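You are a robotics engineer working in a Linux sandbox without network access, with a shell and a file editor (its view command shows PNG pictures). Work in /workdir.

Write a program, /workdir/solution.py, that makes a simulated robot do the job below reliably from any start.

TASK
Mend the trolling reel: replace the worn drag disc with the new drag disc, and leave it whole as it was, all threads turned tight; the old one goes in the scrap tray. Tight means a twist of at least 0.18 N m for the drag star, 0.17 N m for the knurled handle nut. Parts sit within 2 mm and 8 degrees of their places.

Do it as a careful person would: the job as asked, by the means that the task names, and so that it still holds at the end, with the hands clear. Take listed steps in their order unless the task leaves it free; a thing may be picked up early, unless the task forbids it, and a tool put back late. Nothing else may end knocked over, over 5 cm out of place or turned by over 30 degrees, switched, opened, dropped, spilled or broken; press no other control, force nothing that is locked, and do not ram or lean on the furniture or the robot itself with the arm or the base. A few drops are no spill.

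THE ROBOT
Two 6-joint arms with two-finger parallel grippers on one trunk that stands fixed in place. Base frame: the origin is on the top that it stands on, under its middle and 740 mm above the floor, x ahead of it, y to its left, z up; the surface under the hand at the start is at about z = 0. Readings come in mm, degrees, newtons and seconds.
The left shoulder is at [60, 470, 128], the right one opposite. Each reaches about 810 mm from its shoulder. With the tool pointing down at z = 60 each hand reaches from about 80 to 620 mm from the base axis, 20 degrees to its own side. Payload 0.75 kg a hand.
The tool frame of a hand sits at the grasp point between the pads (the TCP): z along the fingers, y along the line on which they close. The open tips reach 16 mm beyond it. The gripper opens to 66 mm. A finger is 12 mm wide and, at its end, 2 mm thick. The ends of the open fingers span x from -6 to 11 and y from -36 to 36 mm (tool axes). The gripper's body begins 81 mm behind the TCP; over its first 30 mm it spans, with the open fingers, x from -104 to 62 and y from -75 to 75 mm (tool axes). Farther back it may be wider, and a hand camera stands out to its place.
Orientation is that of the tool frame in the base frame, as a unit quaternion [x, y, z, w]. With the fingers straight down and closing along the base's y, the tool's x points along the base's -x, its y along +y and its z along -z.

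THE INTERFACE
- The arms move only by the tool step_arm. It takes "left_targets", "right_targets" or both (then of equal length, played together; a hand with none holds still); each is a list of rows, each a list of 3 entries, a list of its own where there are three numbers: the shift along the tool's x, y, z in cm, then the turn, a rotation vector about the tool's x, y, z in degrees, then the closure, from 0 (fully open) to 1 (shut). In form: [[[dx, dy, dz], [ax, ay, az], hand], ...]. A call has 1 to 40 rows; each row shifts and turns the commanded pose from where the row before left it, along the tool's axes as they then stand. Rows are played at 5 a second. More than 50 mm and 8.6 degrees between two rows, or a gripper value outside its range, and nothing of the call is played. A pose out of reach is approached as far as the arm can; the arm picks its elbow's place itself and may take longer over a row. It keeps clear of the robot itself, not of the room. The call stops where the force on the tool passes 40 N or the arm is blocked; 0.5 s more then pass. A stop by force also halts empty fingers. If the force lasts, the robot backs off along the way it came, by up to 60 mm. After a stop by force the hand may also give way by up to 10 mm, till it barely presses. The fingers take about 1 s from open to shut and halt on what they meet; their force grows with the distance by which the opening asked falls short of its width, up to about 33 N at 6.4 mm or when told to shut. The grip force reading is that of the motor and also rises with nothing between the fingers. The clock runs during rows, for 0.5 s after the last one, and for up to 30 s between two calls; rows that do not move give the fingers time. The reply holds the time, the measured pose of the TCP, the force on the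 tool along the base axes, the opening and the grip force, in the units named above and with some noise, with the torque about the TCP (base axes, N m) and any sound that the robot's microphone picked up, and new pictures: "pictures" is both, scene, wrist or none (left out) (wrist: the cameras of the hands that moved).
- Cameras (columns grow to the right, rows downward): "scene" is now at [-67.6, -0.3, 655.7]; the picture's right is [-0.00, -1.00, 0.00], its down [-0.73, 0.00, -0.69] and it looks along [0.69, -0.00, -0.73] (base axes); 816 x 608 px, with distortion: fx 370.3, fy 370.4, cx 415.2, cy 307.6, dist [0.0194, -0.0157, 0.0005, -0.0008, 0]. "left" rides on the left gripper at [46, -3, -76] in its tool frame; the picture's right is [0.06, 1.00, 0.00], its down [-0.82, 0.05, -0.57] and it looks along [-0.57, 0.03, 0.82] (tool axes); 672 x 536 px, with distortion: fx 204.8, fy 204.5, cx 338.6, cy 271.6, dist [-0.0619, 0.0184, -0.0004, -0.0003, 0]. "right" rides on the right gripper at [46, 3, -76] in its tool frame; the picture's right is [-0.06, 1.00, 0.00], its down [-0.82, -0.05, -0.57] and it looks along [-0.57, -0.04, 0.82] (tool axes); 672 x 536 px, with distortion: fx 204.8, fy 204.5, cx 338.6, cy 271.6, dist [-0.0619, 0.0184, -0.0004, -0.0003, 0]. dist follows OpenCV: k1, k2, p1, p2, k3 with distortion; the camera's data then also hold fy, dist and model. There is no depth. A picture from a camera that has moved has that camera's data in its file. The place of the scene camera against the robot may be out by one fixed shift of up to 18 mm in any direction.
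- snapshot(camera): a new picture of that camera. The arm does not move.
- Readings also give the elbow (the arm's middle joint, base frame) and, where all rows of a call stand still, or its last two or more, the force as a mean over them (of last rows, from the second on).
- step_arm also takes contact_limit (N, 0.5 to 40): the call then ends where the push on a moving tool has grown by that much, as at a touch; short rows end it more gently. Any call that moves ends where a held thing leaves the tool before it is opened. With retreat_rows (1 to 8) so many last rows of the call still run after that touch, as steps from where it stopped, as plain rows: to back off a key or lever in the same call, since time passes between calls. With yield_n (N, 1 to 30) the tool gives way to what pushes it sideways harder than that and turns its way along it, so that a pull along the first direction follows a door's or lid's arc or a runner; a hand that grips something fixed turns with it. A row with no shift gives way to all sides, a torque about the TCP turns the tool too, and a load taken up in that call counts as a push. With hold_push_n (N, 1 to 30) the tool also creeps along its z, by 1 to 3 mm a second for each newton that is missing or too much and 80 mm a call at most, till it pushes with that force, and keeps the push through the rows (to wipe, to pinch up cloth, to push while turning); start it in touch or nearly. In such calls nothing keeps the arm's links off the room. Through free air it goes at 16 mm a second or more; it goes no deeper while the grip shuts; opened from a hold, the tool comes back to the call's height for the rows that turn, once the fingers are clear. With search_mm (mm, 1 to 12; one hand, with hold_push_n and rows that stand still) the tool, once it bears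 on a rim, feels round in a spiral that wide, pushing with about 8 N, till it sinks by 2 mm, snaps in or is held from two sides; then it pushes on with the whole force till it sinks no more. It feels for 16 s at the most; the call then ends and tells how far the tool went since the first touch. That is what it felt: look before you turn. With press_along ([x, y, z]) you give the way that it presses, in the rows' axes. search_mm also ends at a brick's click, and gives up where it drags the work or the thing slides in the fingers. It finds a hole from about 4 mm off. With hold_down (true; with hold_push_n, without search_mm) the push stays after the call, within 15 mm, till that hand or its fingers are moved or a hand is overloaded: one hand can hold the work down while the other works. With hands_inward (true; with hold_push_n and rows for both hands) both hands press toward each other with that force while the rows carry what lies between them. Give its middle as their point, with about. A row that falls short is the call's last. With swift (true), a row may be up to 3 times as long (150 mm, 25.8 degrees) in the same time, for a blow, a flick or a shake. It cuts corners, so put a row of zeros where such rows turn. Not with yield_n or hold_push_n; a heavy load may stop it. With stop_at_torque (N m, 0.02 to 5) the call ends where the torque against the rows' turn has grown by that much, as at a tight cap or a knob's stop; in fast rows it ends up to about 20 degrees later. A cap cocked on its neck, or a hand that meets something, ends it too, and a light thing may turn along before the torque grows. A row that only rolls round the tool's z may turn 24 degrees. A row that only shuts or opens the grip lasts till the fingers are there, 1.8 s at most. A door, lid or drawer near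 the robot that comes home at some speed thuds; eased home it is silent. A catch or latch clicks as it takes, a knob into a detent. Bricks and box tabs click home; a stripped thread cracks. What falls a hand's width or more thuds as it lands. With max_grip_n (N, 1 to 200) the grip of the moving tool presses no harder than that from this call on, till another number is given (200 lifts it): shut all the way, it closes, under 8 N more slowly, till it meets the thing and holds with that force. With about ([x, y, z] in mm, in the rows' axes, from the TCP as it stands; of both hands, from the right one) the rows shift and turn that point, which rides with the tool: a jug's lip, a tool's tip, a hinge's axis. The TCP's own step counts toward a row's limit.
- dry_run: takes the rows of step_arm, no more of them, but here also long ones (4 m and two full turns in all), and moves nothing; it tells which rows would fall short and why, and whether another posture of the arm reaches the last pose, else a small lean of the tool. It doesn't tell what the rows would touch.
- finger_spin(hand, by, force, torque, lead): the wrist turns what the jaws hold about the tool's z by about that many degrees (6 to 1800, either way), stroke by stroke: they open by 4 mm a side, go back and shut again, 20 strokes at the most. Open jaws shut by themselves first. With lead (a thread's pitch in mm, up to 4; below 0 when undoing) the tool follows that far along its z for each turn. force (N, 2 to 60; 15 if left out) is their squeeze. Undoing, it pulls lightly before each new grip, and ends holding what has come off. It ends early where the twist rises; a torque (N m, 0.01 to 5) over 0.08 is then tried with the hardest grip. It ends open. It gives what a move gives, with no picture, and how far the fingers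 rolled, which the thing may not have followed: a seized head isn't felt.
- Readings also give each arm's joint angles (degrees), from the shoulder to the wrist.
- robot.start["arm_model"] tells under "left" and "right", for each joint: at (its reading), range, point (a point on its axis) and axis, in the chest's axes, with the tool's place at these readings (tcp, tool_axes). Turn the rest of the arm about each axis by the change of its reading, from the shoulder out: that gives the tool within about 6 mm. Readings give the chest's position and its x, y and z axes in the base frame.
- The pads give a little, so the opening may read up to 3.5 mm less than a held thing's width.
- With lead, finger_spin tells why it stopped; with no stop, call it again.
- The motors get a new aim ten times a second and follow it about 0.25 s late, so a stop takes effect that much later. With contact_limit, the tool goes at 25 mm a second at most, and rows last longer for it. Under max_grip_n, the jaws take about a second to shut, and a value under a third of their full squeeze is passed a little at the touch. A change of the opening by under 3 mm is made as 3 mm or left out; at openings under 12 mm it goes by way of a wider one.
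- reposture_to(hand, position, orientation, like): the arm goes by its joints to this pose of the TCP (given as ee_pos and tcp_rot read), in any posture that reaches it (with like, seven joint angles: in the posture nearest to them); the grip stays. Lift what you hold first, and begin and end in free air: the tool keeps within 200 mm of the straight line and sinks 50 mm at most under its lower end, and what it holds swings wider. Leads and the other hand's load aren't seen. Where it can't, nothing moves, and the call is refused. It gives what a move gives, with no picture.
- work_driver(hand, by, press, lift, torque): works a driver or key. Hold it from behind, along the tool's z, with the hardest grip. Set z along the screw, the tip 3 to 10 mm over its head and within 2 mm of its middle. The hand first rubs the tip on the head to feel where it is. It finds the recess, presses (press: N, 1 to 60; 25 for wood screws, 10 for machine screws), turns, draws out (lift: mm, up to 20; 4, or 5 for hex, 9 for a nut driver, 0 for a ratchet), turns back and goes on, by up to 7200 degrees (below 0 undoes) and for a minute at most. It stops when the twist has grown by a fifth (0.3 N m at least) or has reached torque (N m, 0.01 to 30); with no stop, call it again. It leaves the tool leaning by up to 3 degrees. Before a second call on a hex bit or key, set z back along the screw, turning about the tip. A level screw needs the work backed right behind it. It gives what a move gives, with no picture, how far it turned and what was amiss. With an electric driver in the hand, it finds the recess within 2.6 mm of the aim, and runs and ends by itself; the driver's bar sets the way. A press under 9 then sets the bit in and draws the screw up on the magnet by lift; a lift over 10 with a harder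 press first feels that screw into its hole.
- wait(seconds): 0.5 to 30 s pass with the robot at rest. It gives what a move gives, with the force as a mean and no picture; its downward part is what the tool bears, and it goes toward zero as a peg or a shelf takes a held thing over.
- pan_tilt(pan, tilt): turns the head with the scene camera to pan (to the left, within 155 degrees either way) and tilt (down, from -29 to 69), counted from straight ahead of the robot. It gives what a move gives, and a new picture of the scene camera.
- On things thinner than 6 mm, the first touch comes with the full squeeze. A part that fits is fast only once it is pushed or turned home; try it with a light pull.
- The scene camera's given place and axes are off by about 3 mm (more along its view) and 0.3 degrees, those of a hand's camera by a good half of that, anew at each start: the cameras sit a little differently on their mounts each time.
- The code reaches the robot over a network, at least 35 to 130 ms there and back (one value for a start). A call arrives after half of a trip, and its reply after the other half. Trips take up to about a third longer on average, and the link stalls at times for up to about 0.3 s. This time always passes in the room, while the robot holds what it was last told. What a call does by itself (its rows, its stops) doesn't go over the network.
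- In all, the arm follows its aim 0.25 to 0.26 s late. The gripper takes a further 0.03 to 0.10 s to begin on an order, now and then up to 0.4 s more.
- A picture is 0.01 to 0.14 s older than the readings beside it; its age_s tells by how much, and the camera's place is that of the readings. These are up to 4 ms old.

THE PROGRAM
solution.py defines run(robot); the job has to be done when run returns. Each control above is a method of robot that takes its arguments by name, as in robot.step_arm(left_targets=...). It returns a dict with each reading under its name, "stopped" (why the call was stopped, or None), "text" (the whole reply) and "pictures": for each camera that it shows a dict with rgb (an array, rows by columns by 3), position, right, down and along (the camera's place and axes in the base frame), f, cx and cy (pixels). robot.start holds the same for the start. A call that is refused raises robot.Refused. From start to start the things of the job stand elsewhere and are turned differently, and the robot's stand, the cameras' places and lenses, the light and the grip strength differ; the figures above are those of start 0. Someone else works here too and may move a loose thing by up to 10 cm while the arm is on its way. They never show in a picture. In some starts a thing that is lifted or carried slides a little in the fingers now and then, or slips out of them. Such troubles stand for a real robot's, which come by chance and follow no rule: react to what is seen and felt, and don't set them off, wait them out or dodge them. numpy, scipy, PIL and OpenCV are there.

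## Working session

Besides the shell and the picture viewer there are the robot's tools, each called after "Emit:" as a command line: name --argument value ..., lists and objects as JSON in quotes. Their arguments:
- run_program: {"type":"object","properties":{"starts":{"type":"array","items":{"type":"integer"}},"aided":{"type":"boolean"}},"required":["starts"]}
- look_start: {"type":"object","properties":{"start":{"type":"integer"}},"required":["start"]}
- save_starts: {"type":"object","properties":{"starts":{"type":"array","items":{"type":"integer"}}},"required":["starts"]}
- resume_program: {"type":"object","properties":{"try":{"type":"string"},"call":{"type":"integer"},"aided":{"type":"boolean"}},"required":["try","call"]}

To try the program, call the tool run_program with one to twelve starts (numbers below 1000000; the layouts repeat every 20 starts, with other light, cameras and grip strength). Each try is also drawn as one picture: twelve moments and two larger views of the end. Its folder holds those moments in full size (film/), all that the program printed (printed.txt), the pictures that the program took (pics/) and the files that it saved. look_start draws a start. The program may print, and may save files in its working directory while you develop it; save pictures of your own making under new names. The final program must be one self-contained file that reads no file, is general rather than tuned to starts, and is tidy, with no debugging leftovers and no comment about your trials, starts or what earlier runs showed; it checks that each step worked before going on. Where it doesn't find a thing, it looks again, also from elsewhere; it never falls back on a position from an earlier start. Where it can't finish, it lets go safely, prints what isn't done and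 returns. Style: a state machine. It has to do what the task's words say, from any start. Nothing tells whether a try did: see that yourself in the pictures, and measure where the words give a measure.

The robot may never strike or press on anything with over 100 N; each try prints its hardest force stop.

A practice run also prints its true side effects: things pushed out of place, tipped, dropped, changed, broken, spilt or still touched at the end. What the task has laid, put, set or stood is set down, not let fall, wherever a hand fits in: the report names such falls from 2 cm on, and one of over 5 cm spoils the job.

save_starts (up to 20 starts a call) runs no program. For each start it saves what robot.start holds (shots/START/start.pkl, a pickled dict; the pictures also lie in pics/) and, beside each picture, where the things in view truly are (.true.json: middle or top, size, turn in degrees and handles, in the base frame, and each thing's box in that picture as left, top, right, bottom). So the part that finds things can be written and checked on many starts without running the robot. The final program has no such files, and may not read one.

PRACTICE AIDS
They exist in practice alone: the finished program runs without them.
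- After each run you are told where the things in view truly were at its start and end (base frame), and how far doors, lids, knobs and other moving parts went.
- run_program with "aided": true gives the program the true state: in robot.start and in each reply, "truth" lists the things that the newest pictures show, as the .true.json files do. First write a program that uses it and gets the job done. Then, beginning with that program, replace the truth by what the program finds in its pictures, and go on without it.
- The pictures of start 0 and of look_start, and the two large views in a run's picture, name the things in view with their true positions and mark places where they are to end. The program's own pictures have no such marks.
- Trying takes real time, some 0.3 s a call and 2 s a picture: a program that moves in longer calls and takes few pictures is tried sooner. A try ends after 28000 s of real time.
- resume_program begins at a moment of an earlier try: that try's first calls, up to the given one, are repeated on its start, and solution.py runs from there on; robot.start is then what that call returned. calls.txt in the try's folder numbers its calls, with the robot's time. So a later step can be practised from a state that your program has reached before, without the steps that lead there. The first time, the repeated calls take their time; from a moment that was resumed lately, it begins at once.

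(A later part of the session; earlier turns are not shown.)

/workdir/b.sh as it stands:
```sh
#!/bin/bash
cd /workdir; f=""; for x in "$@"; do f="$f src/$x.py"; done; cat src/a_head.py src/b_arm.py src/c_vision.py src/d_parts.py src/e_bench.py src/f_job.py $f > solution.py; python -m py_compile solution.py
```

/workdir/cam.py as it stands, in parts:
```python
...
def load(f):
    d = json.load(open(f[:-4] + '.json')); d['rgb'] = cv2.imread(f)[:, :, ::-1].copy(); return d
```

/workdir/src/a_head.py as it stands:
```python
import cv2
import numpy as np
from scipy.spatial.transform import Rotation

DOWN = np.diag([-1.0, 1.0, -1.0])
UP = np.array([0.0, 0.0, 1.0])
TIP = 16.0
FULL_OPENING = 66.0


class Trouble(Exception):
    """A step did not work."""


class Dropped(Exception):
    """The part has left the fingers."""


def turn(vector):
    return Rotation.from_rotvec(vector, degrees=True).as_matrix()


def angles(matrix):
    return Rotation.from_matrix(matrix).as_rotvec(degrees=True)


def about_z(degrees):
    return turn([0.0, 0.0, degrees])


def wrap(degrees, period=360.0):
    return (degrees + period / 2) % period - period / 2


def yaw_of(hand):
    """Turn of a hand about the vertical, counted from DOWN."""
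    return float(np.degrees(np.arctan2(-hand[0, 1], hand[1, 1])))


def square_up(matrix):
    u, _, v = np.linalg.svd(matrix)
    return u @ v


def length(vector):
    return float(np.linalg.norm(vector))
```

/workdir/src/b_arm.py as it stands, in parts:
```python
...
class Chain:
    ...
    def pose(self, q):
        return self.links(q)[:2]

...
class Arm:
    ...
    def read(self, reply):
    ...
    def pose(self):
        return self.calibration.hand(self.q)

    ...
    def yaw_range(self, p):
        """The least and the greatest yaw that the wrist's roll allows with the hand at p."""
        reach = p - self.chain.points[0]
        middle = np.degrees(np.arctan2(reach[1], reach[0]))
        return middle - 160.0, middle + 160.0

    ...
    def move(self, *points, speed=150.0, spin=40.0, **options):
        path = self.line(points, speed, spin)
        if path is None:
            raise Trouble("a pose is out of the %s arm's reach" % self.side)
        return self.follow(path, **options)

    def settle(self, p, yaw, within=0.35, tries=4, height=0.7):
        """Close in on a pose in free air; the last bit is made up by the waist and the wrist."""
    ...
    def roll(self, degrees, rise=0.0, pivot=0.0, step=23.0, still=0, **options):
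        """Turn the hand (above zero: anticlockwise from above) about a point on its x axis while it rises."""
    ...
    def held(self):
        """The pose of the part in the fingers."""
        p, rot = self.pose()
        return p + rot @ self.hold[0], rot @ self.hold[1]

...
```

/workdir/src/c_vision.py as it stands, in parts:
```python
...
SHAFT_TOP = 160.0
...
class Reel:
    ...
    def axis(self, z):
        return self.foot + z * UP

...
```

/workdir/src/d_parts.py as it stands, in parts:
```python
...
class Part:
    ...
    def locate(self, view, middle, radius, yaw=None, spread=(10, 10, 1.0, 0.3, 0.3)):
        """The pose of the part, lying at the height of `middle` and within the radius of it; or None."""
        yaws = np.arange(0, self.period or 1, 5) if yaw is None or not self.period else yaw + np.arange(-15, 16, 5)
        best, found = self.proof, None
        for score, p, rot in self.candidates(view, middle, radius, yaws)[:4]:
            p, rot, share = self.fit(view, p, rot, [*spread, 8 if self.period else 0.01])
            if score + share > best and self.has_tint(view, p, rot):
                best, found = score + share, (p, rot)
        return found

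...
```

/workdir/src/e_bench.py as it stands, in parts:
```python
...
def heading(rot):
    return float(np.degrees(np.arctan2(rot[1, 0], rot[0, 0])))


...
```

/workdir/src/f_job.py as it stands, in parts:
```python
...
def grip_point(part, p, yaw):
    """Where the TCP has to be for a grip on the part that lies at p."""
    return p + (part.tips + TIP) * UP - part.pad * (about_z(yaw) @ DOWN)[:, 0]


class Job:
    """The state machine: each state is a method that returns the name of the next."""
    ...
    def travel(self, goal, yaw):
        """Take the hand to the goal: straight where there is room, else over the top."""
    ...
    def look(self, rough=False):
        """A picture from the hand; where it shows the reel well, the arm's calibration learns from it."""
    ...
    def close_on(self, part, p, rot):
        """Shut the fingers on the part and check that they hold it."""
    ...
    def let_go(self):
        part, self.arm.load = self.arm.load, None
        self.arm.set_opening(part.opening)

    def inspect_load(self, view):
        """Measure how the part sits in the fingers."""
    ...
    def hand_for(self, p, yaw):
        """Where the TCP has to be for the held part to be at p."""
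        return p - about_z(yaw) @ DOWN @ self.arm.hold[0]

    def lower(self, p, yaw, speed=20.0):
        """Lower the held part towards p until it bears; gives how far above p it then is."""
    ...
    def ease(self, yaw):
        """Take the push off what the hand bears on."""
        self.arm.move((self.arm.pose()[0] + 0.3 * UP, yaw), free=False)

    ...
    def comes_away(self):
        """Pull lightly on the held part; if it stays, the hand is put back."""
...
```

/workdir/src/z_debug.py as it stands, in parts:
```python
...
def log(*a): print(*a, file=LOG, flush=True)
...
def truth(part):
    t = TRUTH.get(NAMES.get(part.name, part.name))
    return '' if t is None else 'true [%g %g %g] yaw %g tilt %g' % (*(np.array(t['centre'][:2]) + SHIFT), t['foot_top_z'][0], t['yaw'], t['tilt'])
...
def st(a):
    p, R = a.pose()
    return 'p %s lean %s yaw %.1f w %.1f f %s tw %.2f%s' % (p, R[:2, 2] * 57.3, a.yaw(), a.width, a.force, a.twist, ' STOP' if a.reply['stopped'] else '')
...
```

View /workdir/v/a.png

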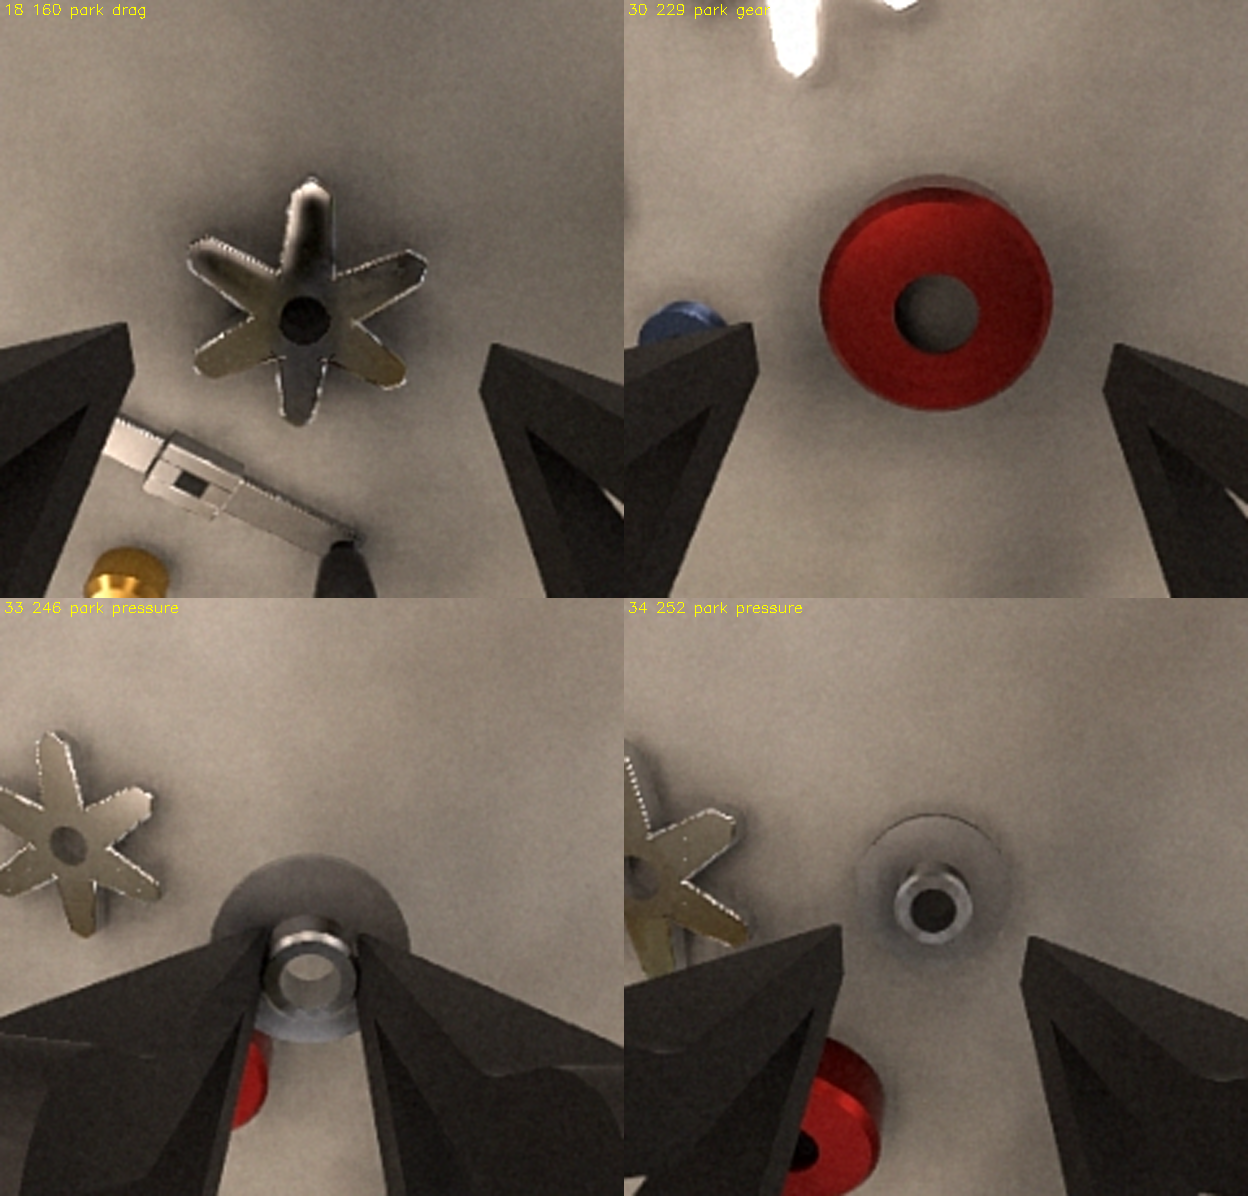

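```bash
cd /workdir; grep -r "heard" runs/*/log.txt runs/*/printed.txt | cut -c1-200; sed -n 205,225p runs/010_start0/calls.txt | cut -c1-250; ls runs/010_start0 runs/010_start0/pics | head -30
```

```text
runs/010_start0/log.txt:    TEXT 219 ['heard: pop']
205 332.9 s step_arm
206 333.0 s snapshot
207 334.4 s step_arm
208 338.2 s step_arm
209 338.3 s snapshot
210 340.4 s step_arm
211 341.4 s step_arm
212 342.3 s step_arm
213 342.4 s snapshot
214 343.6 s step_arm
215 344.6 s step_arm
216 345.6 s step_arm
217 346.6 s step_arm
218 347.6 s step_arm
219 349.2 s step_arm
220 351.6 s step_arm
221 355.6 s step_arm
222 355.6 s snapshot
223 357.4 s step_arm
224 358.8 s step_arm
225 359.9 s step_arm
runs/010_start0:
calls.txt
ck
film
film.png
log.txt
pics
printed.txt
shots.pkl
solution.py

runs/010_start0/pics:
000_left.json
000_left.png
000_right.json
000_right.png
000_scene.json
000_scene.png
001_scene.json
001_scene.png
005_left.json
005_left.png
008_left.json
008_left.png
010_left.json
010_left.png
012_left.json
012_left.png
015_left.json
015_left.png
```

```bash
cd /workdir; python -c "
import cv2
im=cv2.imread('start0/pics/000_scene.png'); print(im.shape)
import glob
print(glob.glob('v/*leaf*'), glob.glob('pics/*')[:10])
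"; ls v
```

```text
(608, 816, 3)
[] []
a.png
b.png
c.png
m0.png
m1.png
m2.png
m3.png
m4.png
```

```bash
cd /workdir; python -c "
import cv2, json, glob
best=None
for s in range(20):
    t=json.load(open(glob.glob(f'shots/{s}/pics/*scene.true.json')[0]))
    t=t if isinstance(t,list) else t.get('things',t)
    for x in t:
        if x['name']=='leaflet': print(s,x)
" | cut -c1-260
```

```text
0 {'name': 'leaflet', 'centre': [613.0, 183.0, 133.0], 'size': [420.0, 193.0, 265.0], 'yaw': -98.0, 'tilt': 0, 'foot_top_z': [0.0, 265.0], 'box': [230, 174, 422, 326]}
1 {'name': 'leaflet', 'centre': [593.0, 63.0, 133.0], 'size': [420.0, 193.0, 265.0], 'yaw': -107.0, 'tilt': 0, 'foot_top_z': [0.0, 265.0], 'box': [103, 176, 345, 338]}
2 {'name': 'leaflet', 'centre': [568.0, 118.0, 133.0], 'size': [420.0, 193.0, 265.0], 'yaw': -106.0, 'tilt': 0, 'foot_top_z': [0.0, 265.0], 'box': [273, 65, 510, 282]}
3 {'name': 'leaflet', 'centre': [561.0, 134.0, 133.0], 'size': [420.0, 193.0, 265.0], 'yaw': -99.0, 'tilt': 0, 'foot_top_z': [0.0, 265.0], 'box': [195, 125, 413, 276]}
4 {'name': 'leaflet', 'centre': [535.0, 182.0, 133.0], 'size': [420.0, 193.0, 265.0], 'yaw': -90.0, 'tilt': 0, 'foot_top_z': [0.0, 265.0], 'box': [331, 76, 543, 253]}
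5 {'name': 'leaflet', 'centre': [514.0, 129.0, 133.0], 'size': [420.0, 193.0, 265.0], 'yaw': -81.0, 'tilt': 0, 'foot_top_z': [0.0, 265.0], 'box': [251, 118, 469, 283]}
6 {'name': 'leaflet', 'centre': [609.0, 182.0, 133.0], 'size': [420.0, 193.0, 265.0], 'yaw': -84.0, 'tilt': 0, 'foot_top_z': [0.0, 265.0], 'box': [192, -3, 440, 201]}
7 {'name': 'leaflet', 'centre': [637.0, 228.0, 133.0], 'size': [420.0, 193.0, 265.0], 'yaw': -75.0, 'tilt': 0, 'foot_top_z': [0.0, 265.0], 'box': [123, -10, 404, 189]}
8 {'name': 'leaflet', 'centre': [579.0, 279.0, 133.0], 'size': [420.0, 193.0, 265.0], 'yaw': -84.0, 'tilt': 0, 'foot_top_z': [0.0, 265.0], 'box': [227, -4, 481, 190]}
10 {'name': 'leaflet', 'centre': [657.0, 202.0, 133.0], 'size': [420.0, 193.0, 265.0], 'yaw': -74.0, 'tilt': 0, 'foot_top_z': [0.0, 265.0], 'box': [191, 73, 422, 271]}
11 {'name': 'leaflet', 'centre': [562.0, 67.0, 133.0], 'size': [420.0, 193.0, 265.0], 'yaw': -102.0, 'tilt': 0, 'foot_top_z': [0.0, 265.0], 'box': [239, 143, 443, 295]}
12 {'name': 'leaflet', 'centre': [640.0, 124.0, 133.0], 'size': [420.0, 193.0, 265.0], 'yaw': -100.0, 'tilt': 0, 'foot_top_z': [0.0, 265.0], 'box': [166, -10, 415, 154]}
13 {'name': 'leaflet', 'centre': [622.0, 260.0, 133.0], 'size': [420.0, 193.0, 265.0], 'yaw': -108.0, 'tilt': 0, 'foot_top_z': [0.0, 265.0], 'box': [145, 207, 354, 360]}
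14 {'name': 'leaflet', 'centre': [618.0, 112.0, 133.0], 'size': [420.0, 193.0, 265.0], 'yaw': -89.0, 'tilt': 0, 'foot_top_z': [0.0, 265.0], 'box': [302, 134, 489, 273]}
15 {'name': 'leaflet', 'centre': [586.0, 225.0, 133.0], 'size': [420.0, 193.0, 265.0], 'yaw': -73.0, 'tilt': 0, 'foot_top_z': [0.0, 265.0], 'box': [142, -12, 401, 206]}
16 {'name': 'leaflet', 'centre': [558.0, 119.0, 133.0], 'size': [420.0, 193.0, 265.0], 'yaw': -85.0, 'tilt': 0, 'foot_top_z': [0.0, 265.0], 'box': [219, 60, 476, 248]}
17 {'name': 'leaflet', 'centre': [588.0, 163.0, 133.0], 'size': [420.0, 193.0, 265.0], 'yaw': -91.0, 'tilt': 0, 'foot_top_z': [0.0, 265.0], 'box': [126, -11, 378, 199]}
18 {'name': 'leaflet', 'centre': [635.0, 95.0, 133.0], 'size': [420.0, 193.0, 265.0], 'yaw': -110.0, 'tilt': 0, 'foot_top_z': [0.0, 265.0], 'box': [297, 136, 470, 294]}
19 {'name': 'leaflet', 'centre': [615.0, -48.0, 133.0], 'size': [420.0, 193.0, 265.0], 'yaw': -87.0, 'tilt': 0, 'foot_top_z': [0.0, 265.0], 'box': [159, 139, 403, 320]}
```

```bash
cd /workdir; python -c "
import cv2
im=cv2.imread('shots/2/pics/000_scene.png')[60:290,268:515]
cv2.imwrite('v/a.png',cv2.resize(im,None,fx=4.5,fy=4.5,interpolation=cv2.INTER_CUBIC))
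"; ls runs/00[2-4]*/pics/*.png | head -60
```

```text
runs/002_start0/pics/000_left.png
runs/002_start0/pics/000_right.png
runs/002_start0/pics/000_scene.png
runs/002_start0/pics/001_left.png
runs/002_start0/pics/002_left.png
runs/002_start0/pics/003_left.png
runs/002_start0/pics/005_left.png
runs/002_start0/pics/006_left.png
runs/002_start0/pics/007_left.png
runs/002_start0/pics/010_left.png
runs/002_start0/pics/011_left.png
runs/002_start0/pics/013_left.png
runs/002_start0/pics/014_left.png
runs/002_start0/pics/015_left.png
runs/002_start0/pics/017_left.png
runs/002_start0/pics/018_left.png
runs/002_start0/pics/019_left.png
runs/002_start0/pics/020_left.png
runs/002_start0/pics/022_left.png
runs/003_start0/pics/000_left.png
runs/003_start0/pics/000_right.png
runs/003_start0/pics/000_scene.png
runs/003_start0/pics/001_left.png
runs/003_start0/pics/002_left.png
runs/003_start0/pics/003_left.png
runs/003_start0/pics/004_left.png
runs/003_start0/pics/006_left.png
runs/003_start0/pics/007_left.png
runs/003_start0/pics/009_left.png
runs/003_start0/pics/010_left.png
runs/003_start0/pics/012_left.png
runs/003_start0/pics/013_left.png
runs/003_start0/pics/014_left.png
runs/003_start0/pics/016_left.png
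runs/003_start0/pics/017_left.png
runs/003_start0/pics/018_left.png
runs/003_start0/pics/020_left.png
runs/003_start0/pics/021_left.png
runs/003_start0/pics/022_left.png
runs/003_start0/pics/024_left.png
runs/003_start0/pics/025_left.png
runs/003_start0/pics/026_left.png
runs/003_start0/pics/027_left.png
runs/003_start0/pics/029_left.png
runs/003_start0/pics/030_left.png
runs/003_start0/pics/031_left.png
runs/003_start0/pics/033_left.png
runs/003_start0/pics/034_left.png
runs/003_start0/pics/036_left.png
runs/003_start0/pics/037_left.png
runs/003_start0/pics/038_left.png
runs/003_start0/pics/040_left.png
runs/003_start0/pics/041_left.png
runs/003_start0/pics/042_left.png
runs/003_start0/pics/044_left.png
runs/003_start0/pics/046_left.png
runs/003_start0/pics/049_left.png
runs/003_start0/pics/051_left.png
runs/003_start0/pics/053_left.png
runs/003_start0/pics/056_left.png
```

View /workdir/v/a.png

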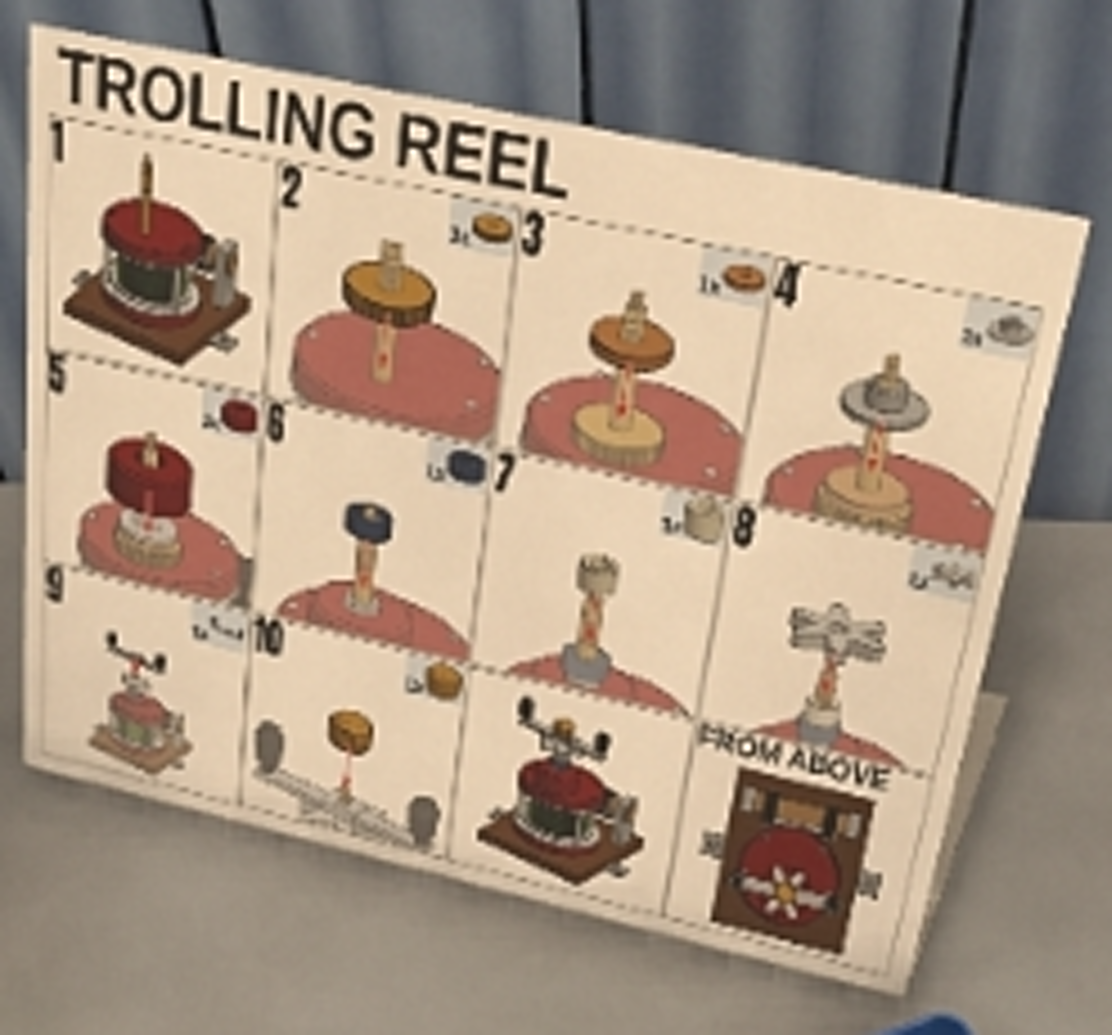

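```bash
cd /workdir; python - <<'E'
import re
s=open('src/d_parts.py').read()
s=s.replace("best, found = self.proof, None","best, found = self.proof if radius > 25 else 0.8, None")
open('src/d_parts.py','w').write(s)
E
cat > r.sh <<'E'
#!/bin/bash
# usage: r.sh run call [state] [stop-expression] [extra files]
cd /workdir
echo "CFG.update(resume=('$1', $2), state=${3:-None}, stop=lambda job, name: ${4:-False})" > src/y_cfg.py
./b.sh z_debug y_cfg "${@:5}"
E
chmod +x r.sh; ./r.sh 010_start0 244
```

```text
(no output)
```

Emit:
resume_program --try "010_start0" --call 244 --aided true

```text
start 0: the program ran to its end; ended at 670 s after 219 calls; force stops 0; side effects: reel star is still touched; picture: runs/011_start0/film.png
truly, at the start (base frame, mm): new drag disc middle [262.0, 64.0, 19.0], turned -88.0 degrees; drag spring stack middle [300.0, 200.0, 118.0], turned -90.0 degrees; crank handle middle [300.0, 200.0, 160.0], turned -90.0 degrees; gear cover middle [300.0, 200.0, 99.0], turned -90.0 degrees; drag star middle [300.0, 200.0, 138.0], turned -90.0 degrees; knurled handle nut middle [300.0, 200.0, 160.0], turned -90.0 degrees; scrap tray top [372.0, -72.0, 4.0], turned -106.0 degrees; white stand middle [262.0, 64.0, 8.0], turned -88.0 degrees; leaflet middle [613.0, 183.0, 133.0], turned -98.0 degrees
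truly, at the end (base frame, mm): drag spring stack middle [300.0, 200.0, 118.0], turned -91.0 degrees; crank handle middle [260.0, 396.0, 15.0], turned 0.0 degrees; gear cover middle [300.0, 200.0, 100.0], turned -90.0 degrees; drag star middle [300.0, 200.0, 142.0], turned -7.0 degrees; knurled handle nut middle [261.0, 346.0, 8.0], turned -131.0 degrees; worn drag disc middle [375.0, -70.0, 7.0], turned -89.0 degrees; scrap tray top [372.0, -72.0, 4.0], turned -106.0 degrees; white stand middle [262.0, 64.0, 8.0], turned -88.0 degrees; leaflet middle [613.0, 183.0, 133.0], turned -98.0 degrees; scrap tray middle [372.0, -72.0, 11.0], turned -106.0 degrees
```

```bash
cd /workdir; cat runs/011_start0/log.txt | cut -c1-220
```

```text
== park pressure plate [left] call 244 t 0
    locate #0 pressure plate r 12 at [259.3 541.6  67.9] off [0.6 0.1 1. ] rot [-0.6  1.3  0. ] 0.70 | 0.90 true [263 523 66] yaw -93 tilt 1
    hold [ 2.2  0.1 20.4] [-0.2  0.5  0.2]
  lower above 1.3 err [-0.4 -2.4  1.3] p [261.9 543.6  21.7] lean [-0.2 -0.1] yaw 0.2 w 16.8 f [-0.8 -2.9 15.9] tw -0.10
    locate #1 pressure plate r 15 at [261.3 542.5  -1.2] off [ 1.2  0.3 -1.2] rot [ 0.2 -0.1 -0. ] 0.44 | 0.53 true [264 523 0] yaw -93 tilt 0
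== take_off worn disc [left] call 252 t 394
    reel #2 at [  6.8   0.6 205.1] innov [-0.1 -0.2  0.3] [ 0.1 -0.1  0. ] sd 0.8
    reel #3 at [  4.2  -0.3 118.8] innov [-0.  0.  0.] [-0.1 -0.1 -0.1] sd 0.3
  close True err [ 0.2 -0.6  1. ] p [299.6 215.4 113.8] lean [ 0.2 -0.1] yaw 0.0 w 37.0 f [ 2.9 -2.1 -1. ] tw 0.05
== hand_over worn disc [left] call 268 t 414
    locate #4 worn disc r 12 at [201.9  -1.6  79.2] off [ 1.   0.1 -0. ] rot [-1.2 -0.6  0. ] 0.88 | 0.89 true [206 -16 79] yaw -89 tilt 1
    hold [ 2.3  0.1 17.8] [-0.2 -0.2  0.1]
  lower above 3.3 err [ 1.4 -0.5  3.3] p [203.6  -0.4  21.1] lean [ 0.3 -0.7] yaw 0.0 w 37.0 f [ 0.5 -2.3  3.5] tw 0.09
    locate #5 worn disc r 15 at [204.1  -0.7  -0.5] off [-0.3 -0.1 -0.5] rot [-0.  0.  0.] 0.85 | 0.98 true [208 -15 0] yaw -89 tilt 0
== fetch worn disc [left] call 276 t 424
    reel #6 at [ -72.8 -213.3  227.5] innov [-13.3  14.4   2.7] [ 0.7 -2.9 -3. ] sd 3.7
    reel #9 at [ -69.  -209.8  127.1] innov [ 2.7  2.7 -4.3] [ 0.3  0.7 -0.5] sd 2.4
    reel #10 at [ -54.9 -160.8  151.5] innov [0.5 2.2 0. ] [-0.4 -0.1 -0.3] sd 1.7
    locate #11 worn disc r 20 at [205.   -4.9  -0.8] off [ 0.9 -4.1 -0.8] rot [0.  0.1 0. ] 0.80 | 0.95 true [208 -15 0] yaw -89 tilt 0
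    locate #12 worn disc r 20 at [205.   -4.6  -0.8] off [-0.   0.3 -0.8] rot [-0.   0.2 -0. ] 0.82 | 0.93 true [208 -15 0] yaw -89 tilt 0
  close True err [ 1.  -0.3 -0.3] p [209.1  -4.9  16.5] lean [ 0.1 -0. ] yaw 0.0 w 37.0 f [-1.7 -6.5  1.1] tw -0.09
    locate #13 worn disc r 12 at [204.4  -6.7  31.1] off [ 0.5 -0.3 -1.4] rot [-0.2 -0.8  0. ] 0.88 | 0.87 true [208 -17 32] yaw -89 tilt 0
    hold [ 3.5 -0.3 17.9] [ 0.1 -0.9  0. ]
== scrap worn disc [right] call 301 t 454
    locate #14 worn disc r 12 at [394.  -54.7 107.1] off [-0.1  0.   0.2] rot [-0.1 -0.3 -0. ] 0.86 | 0.89 true [398 -64 106] yaw -89 tilt 0
    hold [ 3.6 -0.3 17.7] [-0.2 -0.1 -0.2]
    locate #14 scrap tray r 130 at [370.6 -61.3  -2.3] off [-2.7 -6.1  0.1] rot [ 0.1 -0.3 74.6] 0.87 0.43 0.40 0.37 | 0.91 0.44 0.52 0.27 true [372 -72 0] yaw -106 tilt 0
  lower above 0.7 err [1.1 0.6 0.7] p [375.2 -60.5  22.4] lean [0.3 0.4] yaw -0.2 w 37.0 f [0.1 0.8 3.5] tw 0.09
    locate #15 worn disc r 15 at [371.2 -60.7   5.2] off [-0.5 -0.2  1.2] rot [0.1 0.  0. ] 0.79 | 0.96 true [375 -70 4] yaw -89 tilt 0
== fetch new disc [right] call 310 t 468
    locate #16 new disc r 20 at [258.2  78.5  16.6] off [-4.8 -1.9  0.4] rot [-0.   0.1 -0. ] 0.88 | 0.97 true [262 64 16] yaw -88 tilt 0
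    locate #17 new disc r 20 at [258.2  78.4  16.2] off [-0.  -0.1  0.1] rot [ 0.1  0.3 -0. ] 0.85 | 0.98 true [262 64 16] yaw -88 tilt 0
  close True err [-0.4 -0.1  0.2] p [260.8  78.3  32.3] lean [-0.1 -0.1] yaw 0.1 w 37.0 f [ 1.5 -2.1  4.2] tw 0.10
    locate #18 new disc r 12 at [257.6  79.3  46.9] off [-0.2  0.1 -0.1] rot [-0.   0.7  0. ] 0.79 | 0.99 true [261 65 47] yaw -88 tilt 0
    hold [ 2.8  0.1 16.2] [-0.4  0.4 -0.2]
== put_on new disc [left] call 324 t 487
    reel #19 at [  4.4  -1.6 189. ] innov [-0.2 -0.3  0.4] [-0. -0.  0.] sd 0.8
    locate #19 new disc r 12 at [297.4 214.6 173.6] off [-0.4 -0.   0.8] rot [0.3 2.9 0. ] 0.77 | 0.96 true [301 198 171] yaw -88 tilt 1
    hold [ 3.2  0.1 15.4] [-0.4  2.1 -0.2]
  lower above 1.4 err [0.2 0.3 1.4] p [299.8 216.2 112.9] lean [0. 0.] yaw 0.2 w 37.0 f [ 1.4 -2.5 10.6] tw -0.06
    reel #20 at [  3.8   1.1 133. ] innov [-0.1 -0.2  0.2] [ 0.1 -0.1  0. ] sd 0.4
== fetch pressure plate [left] call 337 t 505
    locate #21 pressure plate r 20 at [260.9 542.2  -0.5] off [-0.4 -0.3 -0.5] rot [-0.1 -0.1  0. ] 0.43 | 0.60 true [264 523 0] yaw -93 tilt 0
    locate #22 pressure plate r 20 at [259.7 542.    1.6] off [-1.2 -0.2  1.6] rot [ 0.1  0.1 -0. ] 0.47 | 0.71 true [264 523 0] yaw -93 tilt 0
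  close True err [-0.3 -1.  -0. ] p [262.4 541.   21. ] lean [ 0.1 -0.1] yaw -0.0 w 16.8 f [ 2.4 -1.3  3.2] tw 0.01
    locate #23 pressure plate r 12 at [258.8 539.   36.2] off [0.2 0.1 1.3] rot [-0.6  0.   0. ] 0.54 | 0.80 true [263 520 35] yaw -93 tilt 0
    hold [ 2.5  0.1 19.7] [-0.6  0.3 -0.1]
== put_on pressure plate [left] call 350 t 519
    reel #24 at [  7.7   3.1 197.5] innov [-0.5 -0.1  0.4] [-0.  -0.1  0. ] sd 0.8
    locate #24 pressure plate r 12 at [301.1 219.3 178.3] off [-0.4  0.   0.6] rot [ 0.9  0.9 -0. ] 0.62 | 0.84 true [305 203 176] yaw -93 tilt 1
    hold [ 2.9  0.2 19.1] [0.7 1.  0. ]
  lower above 1.2 err [ 0.5 -0.2  1.2] p [300.  215.7 122.3] lean [-0.2  0.1] yaw 0.1 w 16.8 f [-0.7 -1.  10.8] tw -0.06
    reel #25 at [  7.    0.1 143.4] innov [-0.  -0.1  0. ] [ 0.1 -0.   0.1] sd 0.4
== fetch gear cover [left] call 363 t 538
    locate #26 gear cover r 20 at [329.8 504.    0.3] off [0.  0.1 0.3] rot [-0.  -0.2  0. ] 0.94 | 0.94 true [332 485 0] yaw -90 tilt 0
    locate #27 gear cover r 20 at [329.8 504.1   0.5] off [0.  0.1 0.5] rot [ 0.1 -0.  -0. ] 0.93 | 0.94 true [332 485 0] yaw -90 tilt 0
  close True err [-0.2 -1.2  0.8] p [332.6 503.   22.8] lean [ 0.3 -0.3] yaw 0.3 w 52.8 f [-1.3 -0.4  3.8] tw 0.13
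    locate #28 gear cover r 12 at [329.1 500.6  34.4] off [-0.1  0.2  0.3] rot [ 0.5 -0.4 -0. ] 0.96 | 0.91 true [332 481 34] yaw -90 tilt 0
    hold [ 3.   0.2 22.5] [ 0.4 -0.1 -0.2]
== put_on gear cover [left] call 375 t 552
    reel #29 at [  3.9   0.9 197.7] innov [-0.3 -0.   0.5] [ 0.  -0.1 -0. ] sd 1.0
    locate #29 gear cover r 12 at [297.  217.4 175.4] off [-0.2 -0.   0.2] rot [ 0.8  0.8 -0. ] 0.82 | 0.90 true [300 201 174] yaw -90 tilt 1
    hold [ 3.2  0.2 22.3] [0.1 0.4 0.2]
  lower above 0.4 err [ 1.5 -0.   0.4] p [301.  216.  110.7] lean [ 0.3 -0.4] yaw -0.0 w 52.8 f [ 1.9 -2.5 12.3] tw -0.00
    reel #30 at [  7.    1.6 130.4] innov [-0.1 -0.2  0. ] [ 0.1 -0.  -0. ] sd 0.4
== fetch spring stack [left] call 389 t 572
    locate #31 spring stack r 20 at [350.  435.8  -0.3] off [ 0.5 -0.3 -0.3] rot [ 0. -0.  0.] 0.84 | 0.93 true [352 417 0] yaw -91 tilt 0
    locate #32 spring stack r 20 at [349.9 435.7   0.8] off [-0.1 -0.1  0.8] rot [ 0.   0.1 -0. ] 0.82 | 0.93 true [352 417 0] yaw -91 tilt 0
  close True err [0.1 2.  0.8] p [353.1 437.7  17.3] lean [-0.   0.2] yaw 0.1 w 22.8 f [0.5 1.6 4.7] tw 0.13
    locate #33 spring stack r 12 at [348.6 438.   35.3] off [-0.5  0.   0.9] rot [-0.6  0.2  0. ] 0.79 | 0.91 true [351 420 34] yaw -91 tilt 0
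    hold [ 3.6  0.  16.3] [-0.6  0.2 -0.3]
== put_on spring stack [left] call 402 t 587
    reel #34 at [  6.5   0.9 194. ] innov [-0.4 -0.1  0.1] [ 0.1 -0.1  0. ] sd 0.8
    locate #34 spring stack r 12 at [298.7 217.  178.5] off [-0.6 -0.   0.9] rot [-0.1  2.3 -0. ] 0.74 | 0.92 true [302 201 176] yaw -91 tilt 0
    hold [ 4.2  0.  15.5] [-0.6  2.5 -0.3]
  lower above 1.0 err [ 0.5 -0.1  1. ] p [301.2 216.  130.5] lean [-0.1 -0.4] yaw 0.3 w 22.8 f [ 2.1 -3.2  9. ] tw -0.04
    reel #35 at [  4.7   0.1 149.3] innov [-0.3 -0.1  0.4] [ 0.  -0.2 -0. ] sd 0.4
== fetch spacer sleeve [left] call 415 t 605
    reel #36 at [ 44.  146.3  82.7] innov [ 1.7 -6.8 -1.6] [ 3.2  1.6 -0.6] sd 5.5
    locate #36 spacer sleeve r 20 at [338.8 364.9  -0.9] off [ 0.2 -0.  -0.9] rot [ 0.   0.1 -0. ] 0.88 | 0.93 true [340 347 0] yaw -91 tilt 0
    locate #37 spacer sleeve r 20 at [338.7 364.8  -0.5] off [-0.1 -0.  -0.5] rot [ 0.1  0.1 -0. ] 0.88 | 0.97 true [340 347 0] yaw -91 tilt 0
  close True err [-0.3 -1.7  0.3] p [341.4 363.1  17.3] lean [ 0.  -0.1] yaw -0.5 w 16.8 f [1.1 0.6 3. ] tw 0.01
    locate #38 spacer sleeve r 12 at [338.9 364.3  34.5] off [ 0.4  0.2 -1.5] rot [0.3 1.4 0. ] 0.69 | 0.90 true [340 347 35] yaw -91 tilt 0
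    hold [ 2.3  0.2 18.8] [0.2 1.5 0.5]
== put_on spacer sleeve [left] call 428 t 619
    reel #39 at [  3.   -0.7 197.2] innov [-0.1 -0.2  0.3] [ 0.  -0.   0.1] sd 0.8
    locate #39 spacer sleeve r 12 at [296.5 215.5 179.2] off [-0.5 -0.   0.8] rot [ 0.3  2.2 -0. ] 0.69 | 0.91 true [299 199 179] yaw -90 tilt 1
    hold [ 2.8  0.2 18. ] [0.4 2.  0. ]
  lower above -1.1 err [ 1.1  0.6 -1.1] p [300.2 216.4 138.9] lean [ 0.2 -0.1] yaw 0.0 w 16.8 f [ 6.5 -5.8  3.3] tw 0.08
    reel #40 at [  7.3   3.7 157.9] innov [-0.4 -0.1 -0. ] [-0.1 -0.1 -0.1] sd 0.5
== fetch drag star [left] call 442 t 637
    reel #41 at [-39.4 249.2  80.8] innov [-0.4 -0.9 -3.3] [-0.8  0.2  0.1] sd 6.0
    locate #41 drag star r 20 at [256.1 472.1   0.2] off [-0.7 -0.1  0.2] rot [ -0.1   0.  179.6] 0.62 | 0.79 true [259 454 0] yaw 180 tilt 0
    reel #42 at [-40.  251.6  31.4] innov [ 1.1 -1.8 -1.8] [-0.3  0.1  0. ] sd 6.0
    locate #42 drag star r 20 at [256.4 471.3  -0.4] off [ 0.3 -0.9 -0.4] rot [  0.6  -0.3 179.9] 0.66 | 0.78 true [259 454 0] yaw 180 tilt 0
  close True err [-0.9  0.2 -0.4] p [257.  468.8  16.4] lean [-0.1 -0. ] yaw -59.8 w 40.3 f [-0.9 -1.8  3.6] tw -0.12
    locate #43 drag star r 12 at [253.9 471.2  34.5] off [-0.4  0.4 -0.5] rot [  1.4  -2.  179.9] 0.69 | 0.84 true [257 454 34] yaw 180 tilt 1
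    hold [ 3.  -0.1 16.9] [  -1.9    0.5 -120.2]
== put_on drag star [left] call 455 t 656
    reel #44 at [  2.1   4.6 196.3] innov [ 1.6  0.6 -1. ] [-0.2  0.5 -0.1] sd 1.0
    locate #44 drag star r 12 at [299.9 217.3 179.9] off [-0.  -0.7  0.5] rot [-3.9 -0.3 -7.5] 0.71 | 0.84 true [303 202 178] yaw -8 tilt 2
    hold [ 3.6  0.2 16.4] [  -2.9    3.8 -120.1]
  lower above 1.7 err [ 0.9 -0.6  1.7] p [296.  218.9 155.1] lean [ 0.2 -0.5] yaw 112.9 w 39.9 f [ 2.3 -4.  10.6] tw 0.01
== screw drag star [left] call 463 t 670
END call 463 t 670.1
```

```bash
cd /workdir; head -3 runs/011_start0/calls.txt; tail -3 runs/011_start0/calls.txt; ls runs/011_start0/ck; cat > src/x6.py <<'E'
def put_on(self):
    arm, part, reel = self.arm, self.part, self.bench.reel
    yaw = 0.
    self.travel(self.hand_for(reel.axis(SHAFT_TOP + 20), yaw), yaw)
    self.inspect_load(self.look())
    goal = self.hand_for(reel.axis(SHAFT_TOP + 4), yaw)
    arm.move((goal, yaw), speed=50)
    arm.settle(goal, yaw)
    above = self.lower(reel.axis(part.seat + part.turns), yaw)
    p = self.hand_for(reel.axis(part.seat), yaw)
    log('pull before'); self.comes_away()
    arm.move((p, yaw), free=False); log(st(arm))
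    for d in range(2, 16, 1):
        arm.move((p - d * UP, yaw), free=False, still=2); log('push', d, st(arm))
        if 'heard' in arm.reply['text'] or arm.reply['stopped']: break
    log({k: v for k, v in arm.reply.items() if k not in ('pictures', 'truth', 'text')})
    self.ease(yaw); log(st(arm))
    p = arm.pose()[0]
    for d in (2, 4, 6):
        arm.move((p + d * UP, yaw), free=False, still=2); log('pull', d, st(arm))
    arm.move((p, yaw), free=False)
    self.let_go()
    arm.move((arm.pose()[0] + 20 * UP, yaw), speed=60)
    self.look(); log(truth(part))
Job.put_on = put_on
E
./r.sh 011_start0 375 None False x6
```

```text
1 1.4 s pan_tilt
2 7.0 s step_arm
3 8.6 s step_arm
461 666.4 s step_arm
462 667.3 s step_arm
463 670.1 s step_arm
244.pkl
252.pkl
268.pkl
276.pkl
301.pkl
310.pkl
324.pkl
337.pkl
350.pkl
363.pkl
375.pkl
389.pkl
402.pkl
415.pkl
428.pkl
442.pkl
455.pkl
463.pkl
```

Emit:
resume_program --try "011_start0" --call 375 --aided true

```text
start 0: the program ran to its end; ended at 589 s after 28 calls; force stops 0; side effects: none; picture: runs/012_start0/film.png
truly, at the start (base frame, mm): new drag disc middle [262.0, 64.0, 19.0], turned -88.0 degrees; drag spring stack middle [300.0, 200.0, 118.0], turned -90.0 degrees; crank handle middle [300.0, 200.0, 160.0], turned -90.0 degrees; gear cover middle [300.0, 200.0, 99.0], turned -90.0 degrees; drag star middle [300.0, 200.0, 138.0], turned -90.0 degrees; knurled handle nut middle [300.0, 200.0, 160.0], turned -90.0 degrees; scrap tray top [372.0, -72.0, 4.0], turned -106.0 degrees; white stand middle [262.0, 64.0, 8.0], turned -88.0 degrees; leaflet middle [613.0, 183.0, 133.0], turned -98.0 degrees
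truly, at the end (base frame, mm): pressure plate middle [300.0, 200.0, 108.0], turned -92.0 degrees; drag spring stack middle [352.0, 417.0, 4.0], turned -91.0 degrees; spacer sleeve middle [340.0, 347.0, 6.0], turned -91.0 degrees; crank handle middle [260.0, 396.0, 15.0], turned 0.0 degrees; gear cover middle [300.0, 200.0, 100.0], turned -90.0 degrees; drag star middle [259.0, 454.0, 5.0], turned 180.0 degrees; knurled handle nut middle [261.0, 346.0, 8.0], turned -131.0 degrees; worn drag disc middle [375.0, -70.0, 7.0], turned -89.0 degrees; scrap tray top [372.0, -72.0, 4.0], turned -106.0 degrees; white stand middle [262.0, 64.0, 8.0], turned -88.0 degrees; leaflet middle [613.0, 183.0, 133.0], turned -98.0 degrees; scrap tray middle [372.0, -72.0, 11.0], turned -106.0 degrees
```

```bash
cd /workdir; cat runs/012_start0/log.txt | cut -c1-700
```

```text
== put_on gear cover [left] call 375 t 0
    reel #0 at [  4.1   1.3 198.3] innov [-0.  -0.   0.5] [-0.  -0.1  0. ] sd 1.0
    locate #0 gear cover r 12 at [297.2 217.7 176. ] off [-0.2 -0.   0.1] rot [ 0.7  0.5 -0. ] 0.80 | 0.92 true [301 202 175] yaw -90 tilt 1
    hold [ 3.2  0.2 22.3] [ 0.2  0.2 -0.1]
  lower above 0.7 err [0.6 0.2 0.7] p [300.1 216.2 111.1] lean [ 0.3 -0.4] yaw 0.1 w 52.8 f [ 1.  -3.5  6.1] tw -0.13
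pull before
  pull True p [300.4 216.4 119.2] lean [ 0.2 -0.2] yaw 0.2 w 52.8 f [-0.5 -0.8 -5.8] tw -0.03
p [300.  216.1 111.7] lean [ 0.5 -0.2] yaw -0.2 w 52.8 f [ 2.7 -1.6  4. ] tw -0.03
push 2 p [300.3 216.  111. ] lean [ 0.3 -0.4] yaw 0.2 w 52.8 f [ 2.2 -4.7  9.7] tw -0.08
push 3 p [300.4 215.9 111. ] lean [ 0.3 -0.5] yaw 0.1 w 52.8 f [ 1.6 -2.   9.4] tw -0.14
push 4 p [300.5 215.8 110.9] lean [ 0.4 -0.5] yaw 0.1 w 52.8 f [ 1.9 -1.7 11.7] tw -0.11
push 5 p [300.7 215.6 111. ] lean [ 0.5 -0.6] yaw 0.0 w 52.8 f [ 3.3 -2.7 13.3] tw -0.10
push 6 p [300.6 215.7 111. ] lean [ 0.5 -0.6] yaw 0.0 w 52.8 f [ 3.  -2.3 14.9] tw -0.09
push 7 p [300.7 215.6 110.9] lean [ 0.6 -0.7] yaw 0.0 w 52.8 f [ 2.5 -1.8 15.8] tw -0.07
push 8 p [300.6 215.6 110.9] lean [ 0.6 -0.8] yaw 0.1 w 52.8 f [ 2.2 -1.1 17.7] tw -0.09
push 9 p [300.7 215.5 110.8] lean [ 0.7 -0.8] yaw 0.0 w 52.8 f [ 1.3 -0.4 18.6] tw -0.10
    TEXT 395 ['heard: snap']
push 10 p [300.3 216.1 109.9] lean [ 0.6 -0.8] yaw 0.0 w 52.8 f [ 0.2  0.3 19.2] tw -0.09
{'stopped': None, 'time': 580.2, 'left_ee_pos': [303.3, 204.3, 109.1], 'left_tcp_rot': [-0.023, 1.0, -0.004, -0.006], 'left_wrist_force': [-0.2, 1.4, 20.3], 'left_mean force': [0.21, 0.31, 19.18], 'left_moment': [0.31, 0.26, 0.08], 'left_gripper_width': 52.8, 'left_finger_force': 32.9, 'left_joint angles': [47.1, 4.6, 0.0, 107.7, 0.9, 68.0, 49.3], 'left_elbow': [117.0, 409.1, 421.9], 'right_ee_pos': [311.8, -455.4, 282.7], 'right_tcp_rot': [-0.029, 0.999, 0.02, -0.008], 'right_wrist_force': [-0.2, 0.2, 0.9], 'right_mean force': [-0.14, 0.01, 0.27], 'right_moment': [0.01, 0.01, -0.04], 'right_gripper_width': 53.8, 'right_finger_force': 0.0, 'right_joint angles': [1.5, -18.8, 0.0, 99.0, 2.3, 1
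p [300.5 215.9 109.9] lean [ 0.4 -0.4] yaw -0.0 w 52.8 f [-4.6  5.6 -3.9] tw -0.05
pull 2 p [300.5 215.8 110. ] lean [ 0.2 -0.2] yaw -0.0 w 52.8 f [-6.   4.4 -7.5] tw 0.07
pull 4 p [300.4 215.9 110.1] lean [ 0.1 -0.2] yaw 0.0 w 52.8 f [  0.7  -1.3 -15.5] tw 0.09
    TEXT 399 ['heard: pop']
pull 6 p [299.7 217.1 115.3] lean [-0.1  0.1] yaw 0.1 w 52.8 f [-1.4 -0.2 -9.5] tw -0.14
    reel #1 at [  3.6   0.8 130.1] innov [-0.1  0.1  0.2] [-0.1 -0.1  0. ] sd 0.4
true [300 200 89] yaw -90 tilt 0
END call 403 t 588.9
```

```bash
cd /workdir; cat > src/x7.py <<'E'
def screw(self):
    arm, part = self.arm, self.part
    p, rot = arm.held()
    low, high = arm.yaw_range(p)
    p = np.r_[self.bench.reel.foot[:2], p[2]]
    total = 0
    for stroke in range(6):
        while arm.yaw() - low > 20:
            arm.roll(-20, -20 / 360, part.pad, still=2); total += 20
            log('total', total, arm.reply.get('heard'))
            p, rot = p - 20 / 360 * UP, about_z(-20) @ rot
            if abs(arm.twist) > 0.3:
                for i in range(25):
                    arm.roll(-0.5, 0, part.pad, still=3); log(arm.reply.get('heard'))
                    if arm.reply.get('heard'): break
                self.look(); log(truth(part))
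                return
        if self.comes_away(): return
        p[2] = arm.held()[0][2]
        self.let_go()
        self.look(); log(truth(part))
        yaw = high - (high - heading(rot)) % part.period
        arm.roll(yaw - arm.yaw(), pivot=part.pad)
        arm.settle(grip_point(part, p, yaw), yaw, 0.5, 2, 1.0)
        self.close_on(part, p, rot)
Job.screw = screw
E
./r.sh 011_start0 463 None False x7
```

```text
(no output)
```

Emit:
resume_program --try "011_start0" --call 463 --aided true

```text
start 0: the program ran to its end; ended at 804 s after 107 calls; force stops 0; side effects: reel star is still touched; picture: runs/013_start0/film.png
truly, at the start (base frame, mm): new drag disc middle [262.0, 64.0, 19.0], turned -88.0 degrees; drag spring stack middle [300.0, 200.0, 118.0], turned -90.0 degrees; crank handle middle [300.0, 200.0, 160.0], turned -90.0 degrees; gear cover middle [300.0, 200.0, 99.0], turned -90.0 degrees; drag star middle [300.0, 200.0, 138.0], turned -90.0 degrees; knurled handle nut middle [300.0, 200.0, 160.0], turned -90.0 degrees; scrap tray top [372.0, -72.0, 4.0], turned -106.0 degrees; white stand middle [262.0, 64.0, 8.0], turned -88.0 degrees; leaflet middle [613.0, 183.0, 133.0], turned -98.0 degrees
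truly, at the end (base frame, mm): drag spring stack middle [300.0, 200.0, 118.0], turned -91.0 degrees; crank handle middle [260.0, 396.0, 15.0], turned 0.0 degrees; gear cover middle [300.0, 200.0, 100.0], turned -90.0 degrees; drag star middle [300.0, 200.0, 138.0], turned -79.0 degrees; knurled handle nut middle [261.0, 346.0, 8.0], turned -131.0 degrees; worn drag disc middle [375.0, -70.0, 7.0], turned -89.0 degrees; scrap tray top [372.0, -72.0, 4.0], turned -106.0 degrees; white stand middle [262.0, 64.0, 8.0], turned -88.0 degrees; leaflet middle [613.0, 183.0, 133.0], turned -98.0 degrees; scrap tray middle [372.0, -72.0, 11.0], turned -106.0 degrees
```

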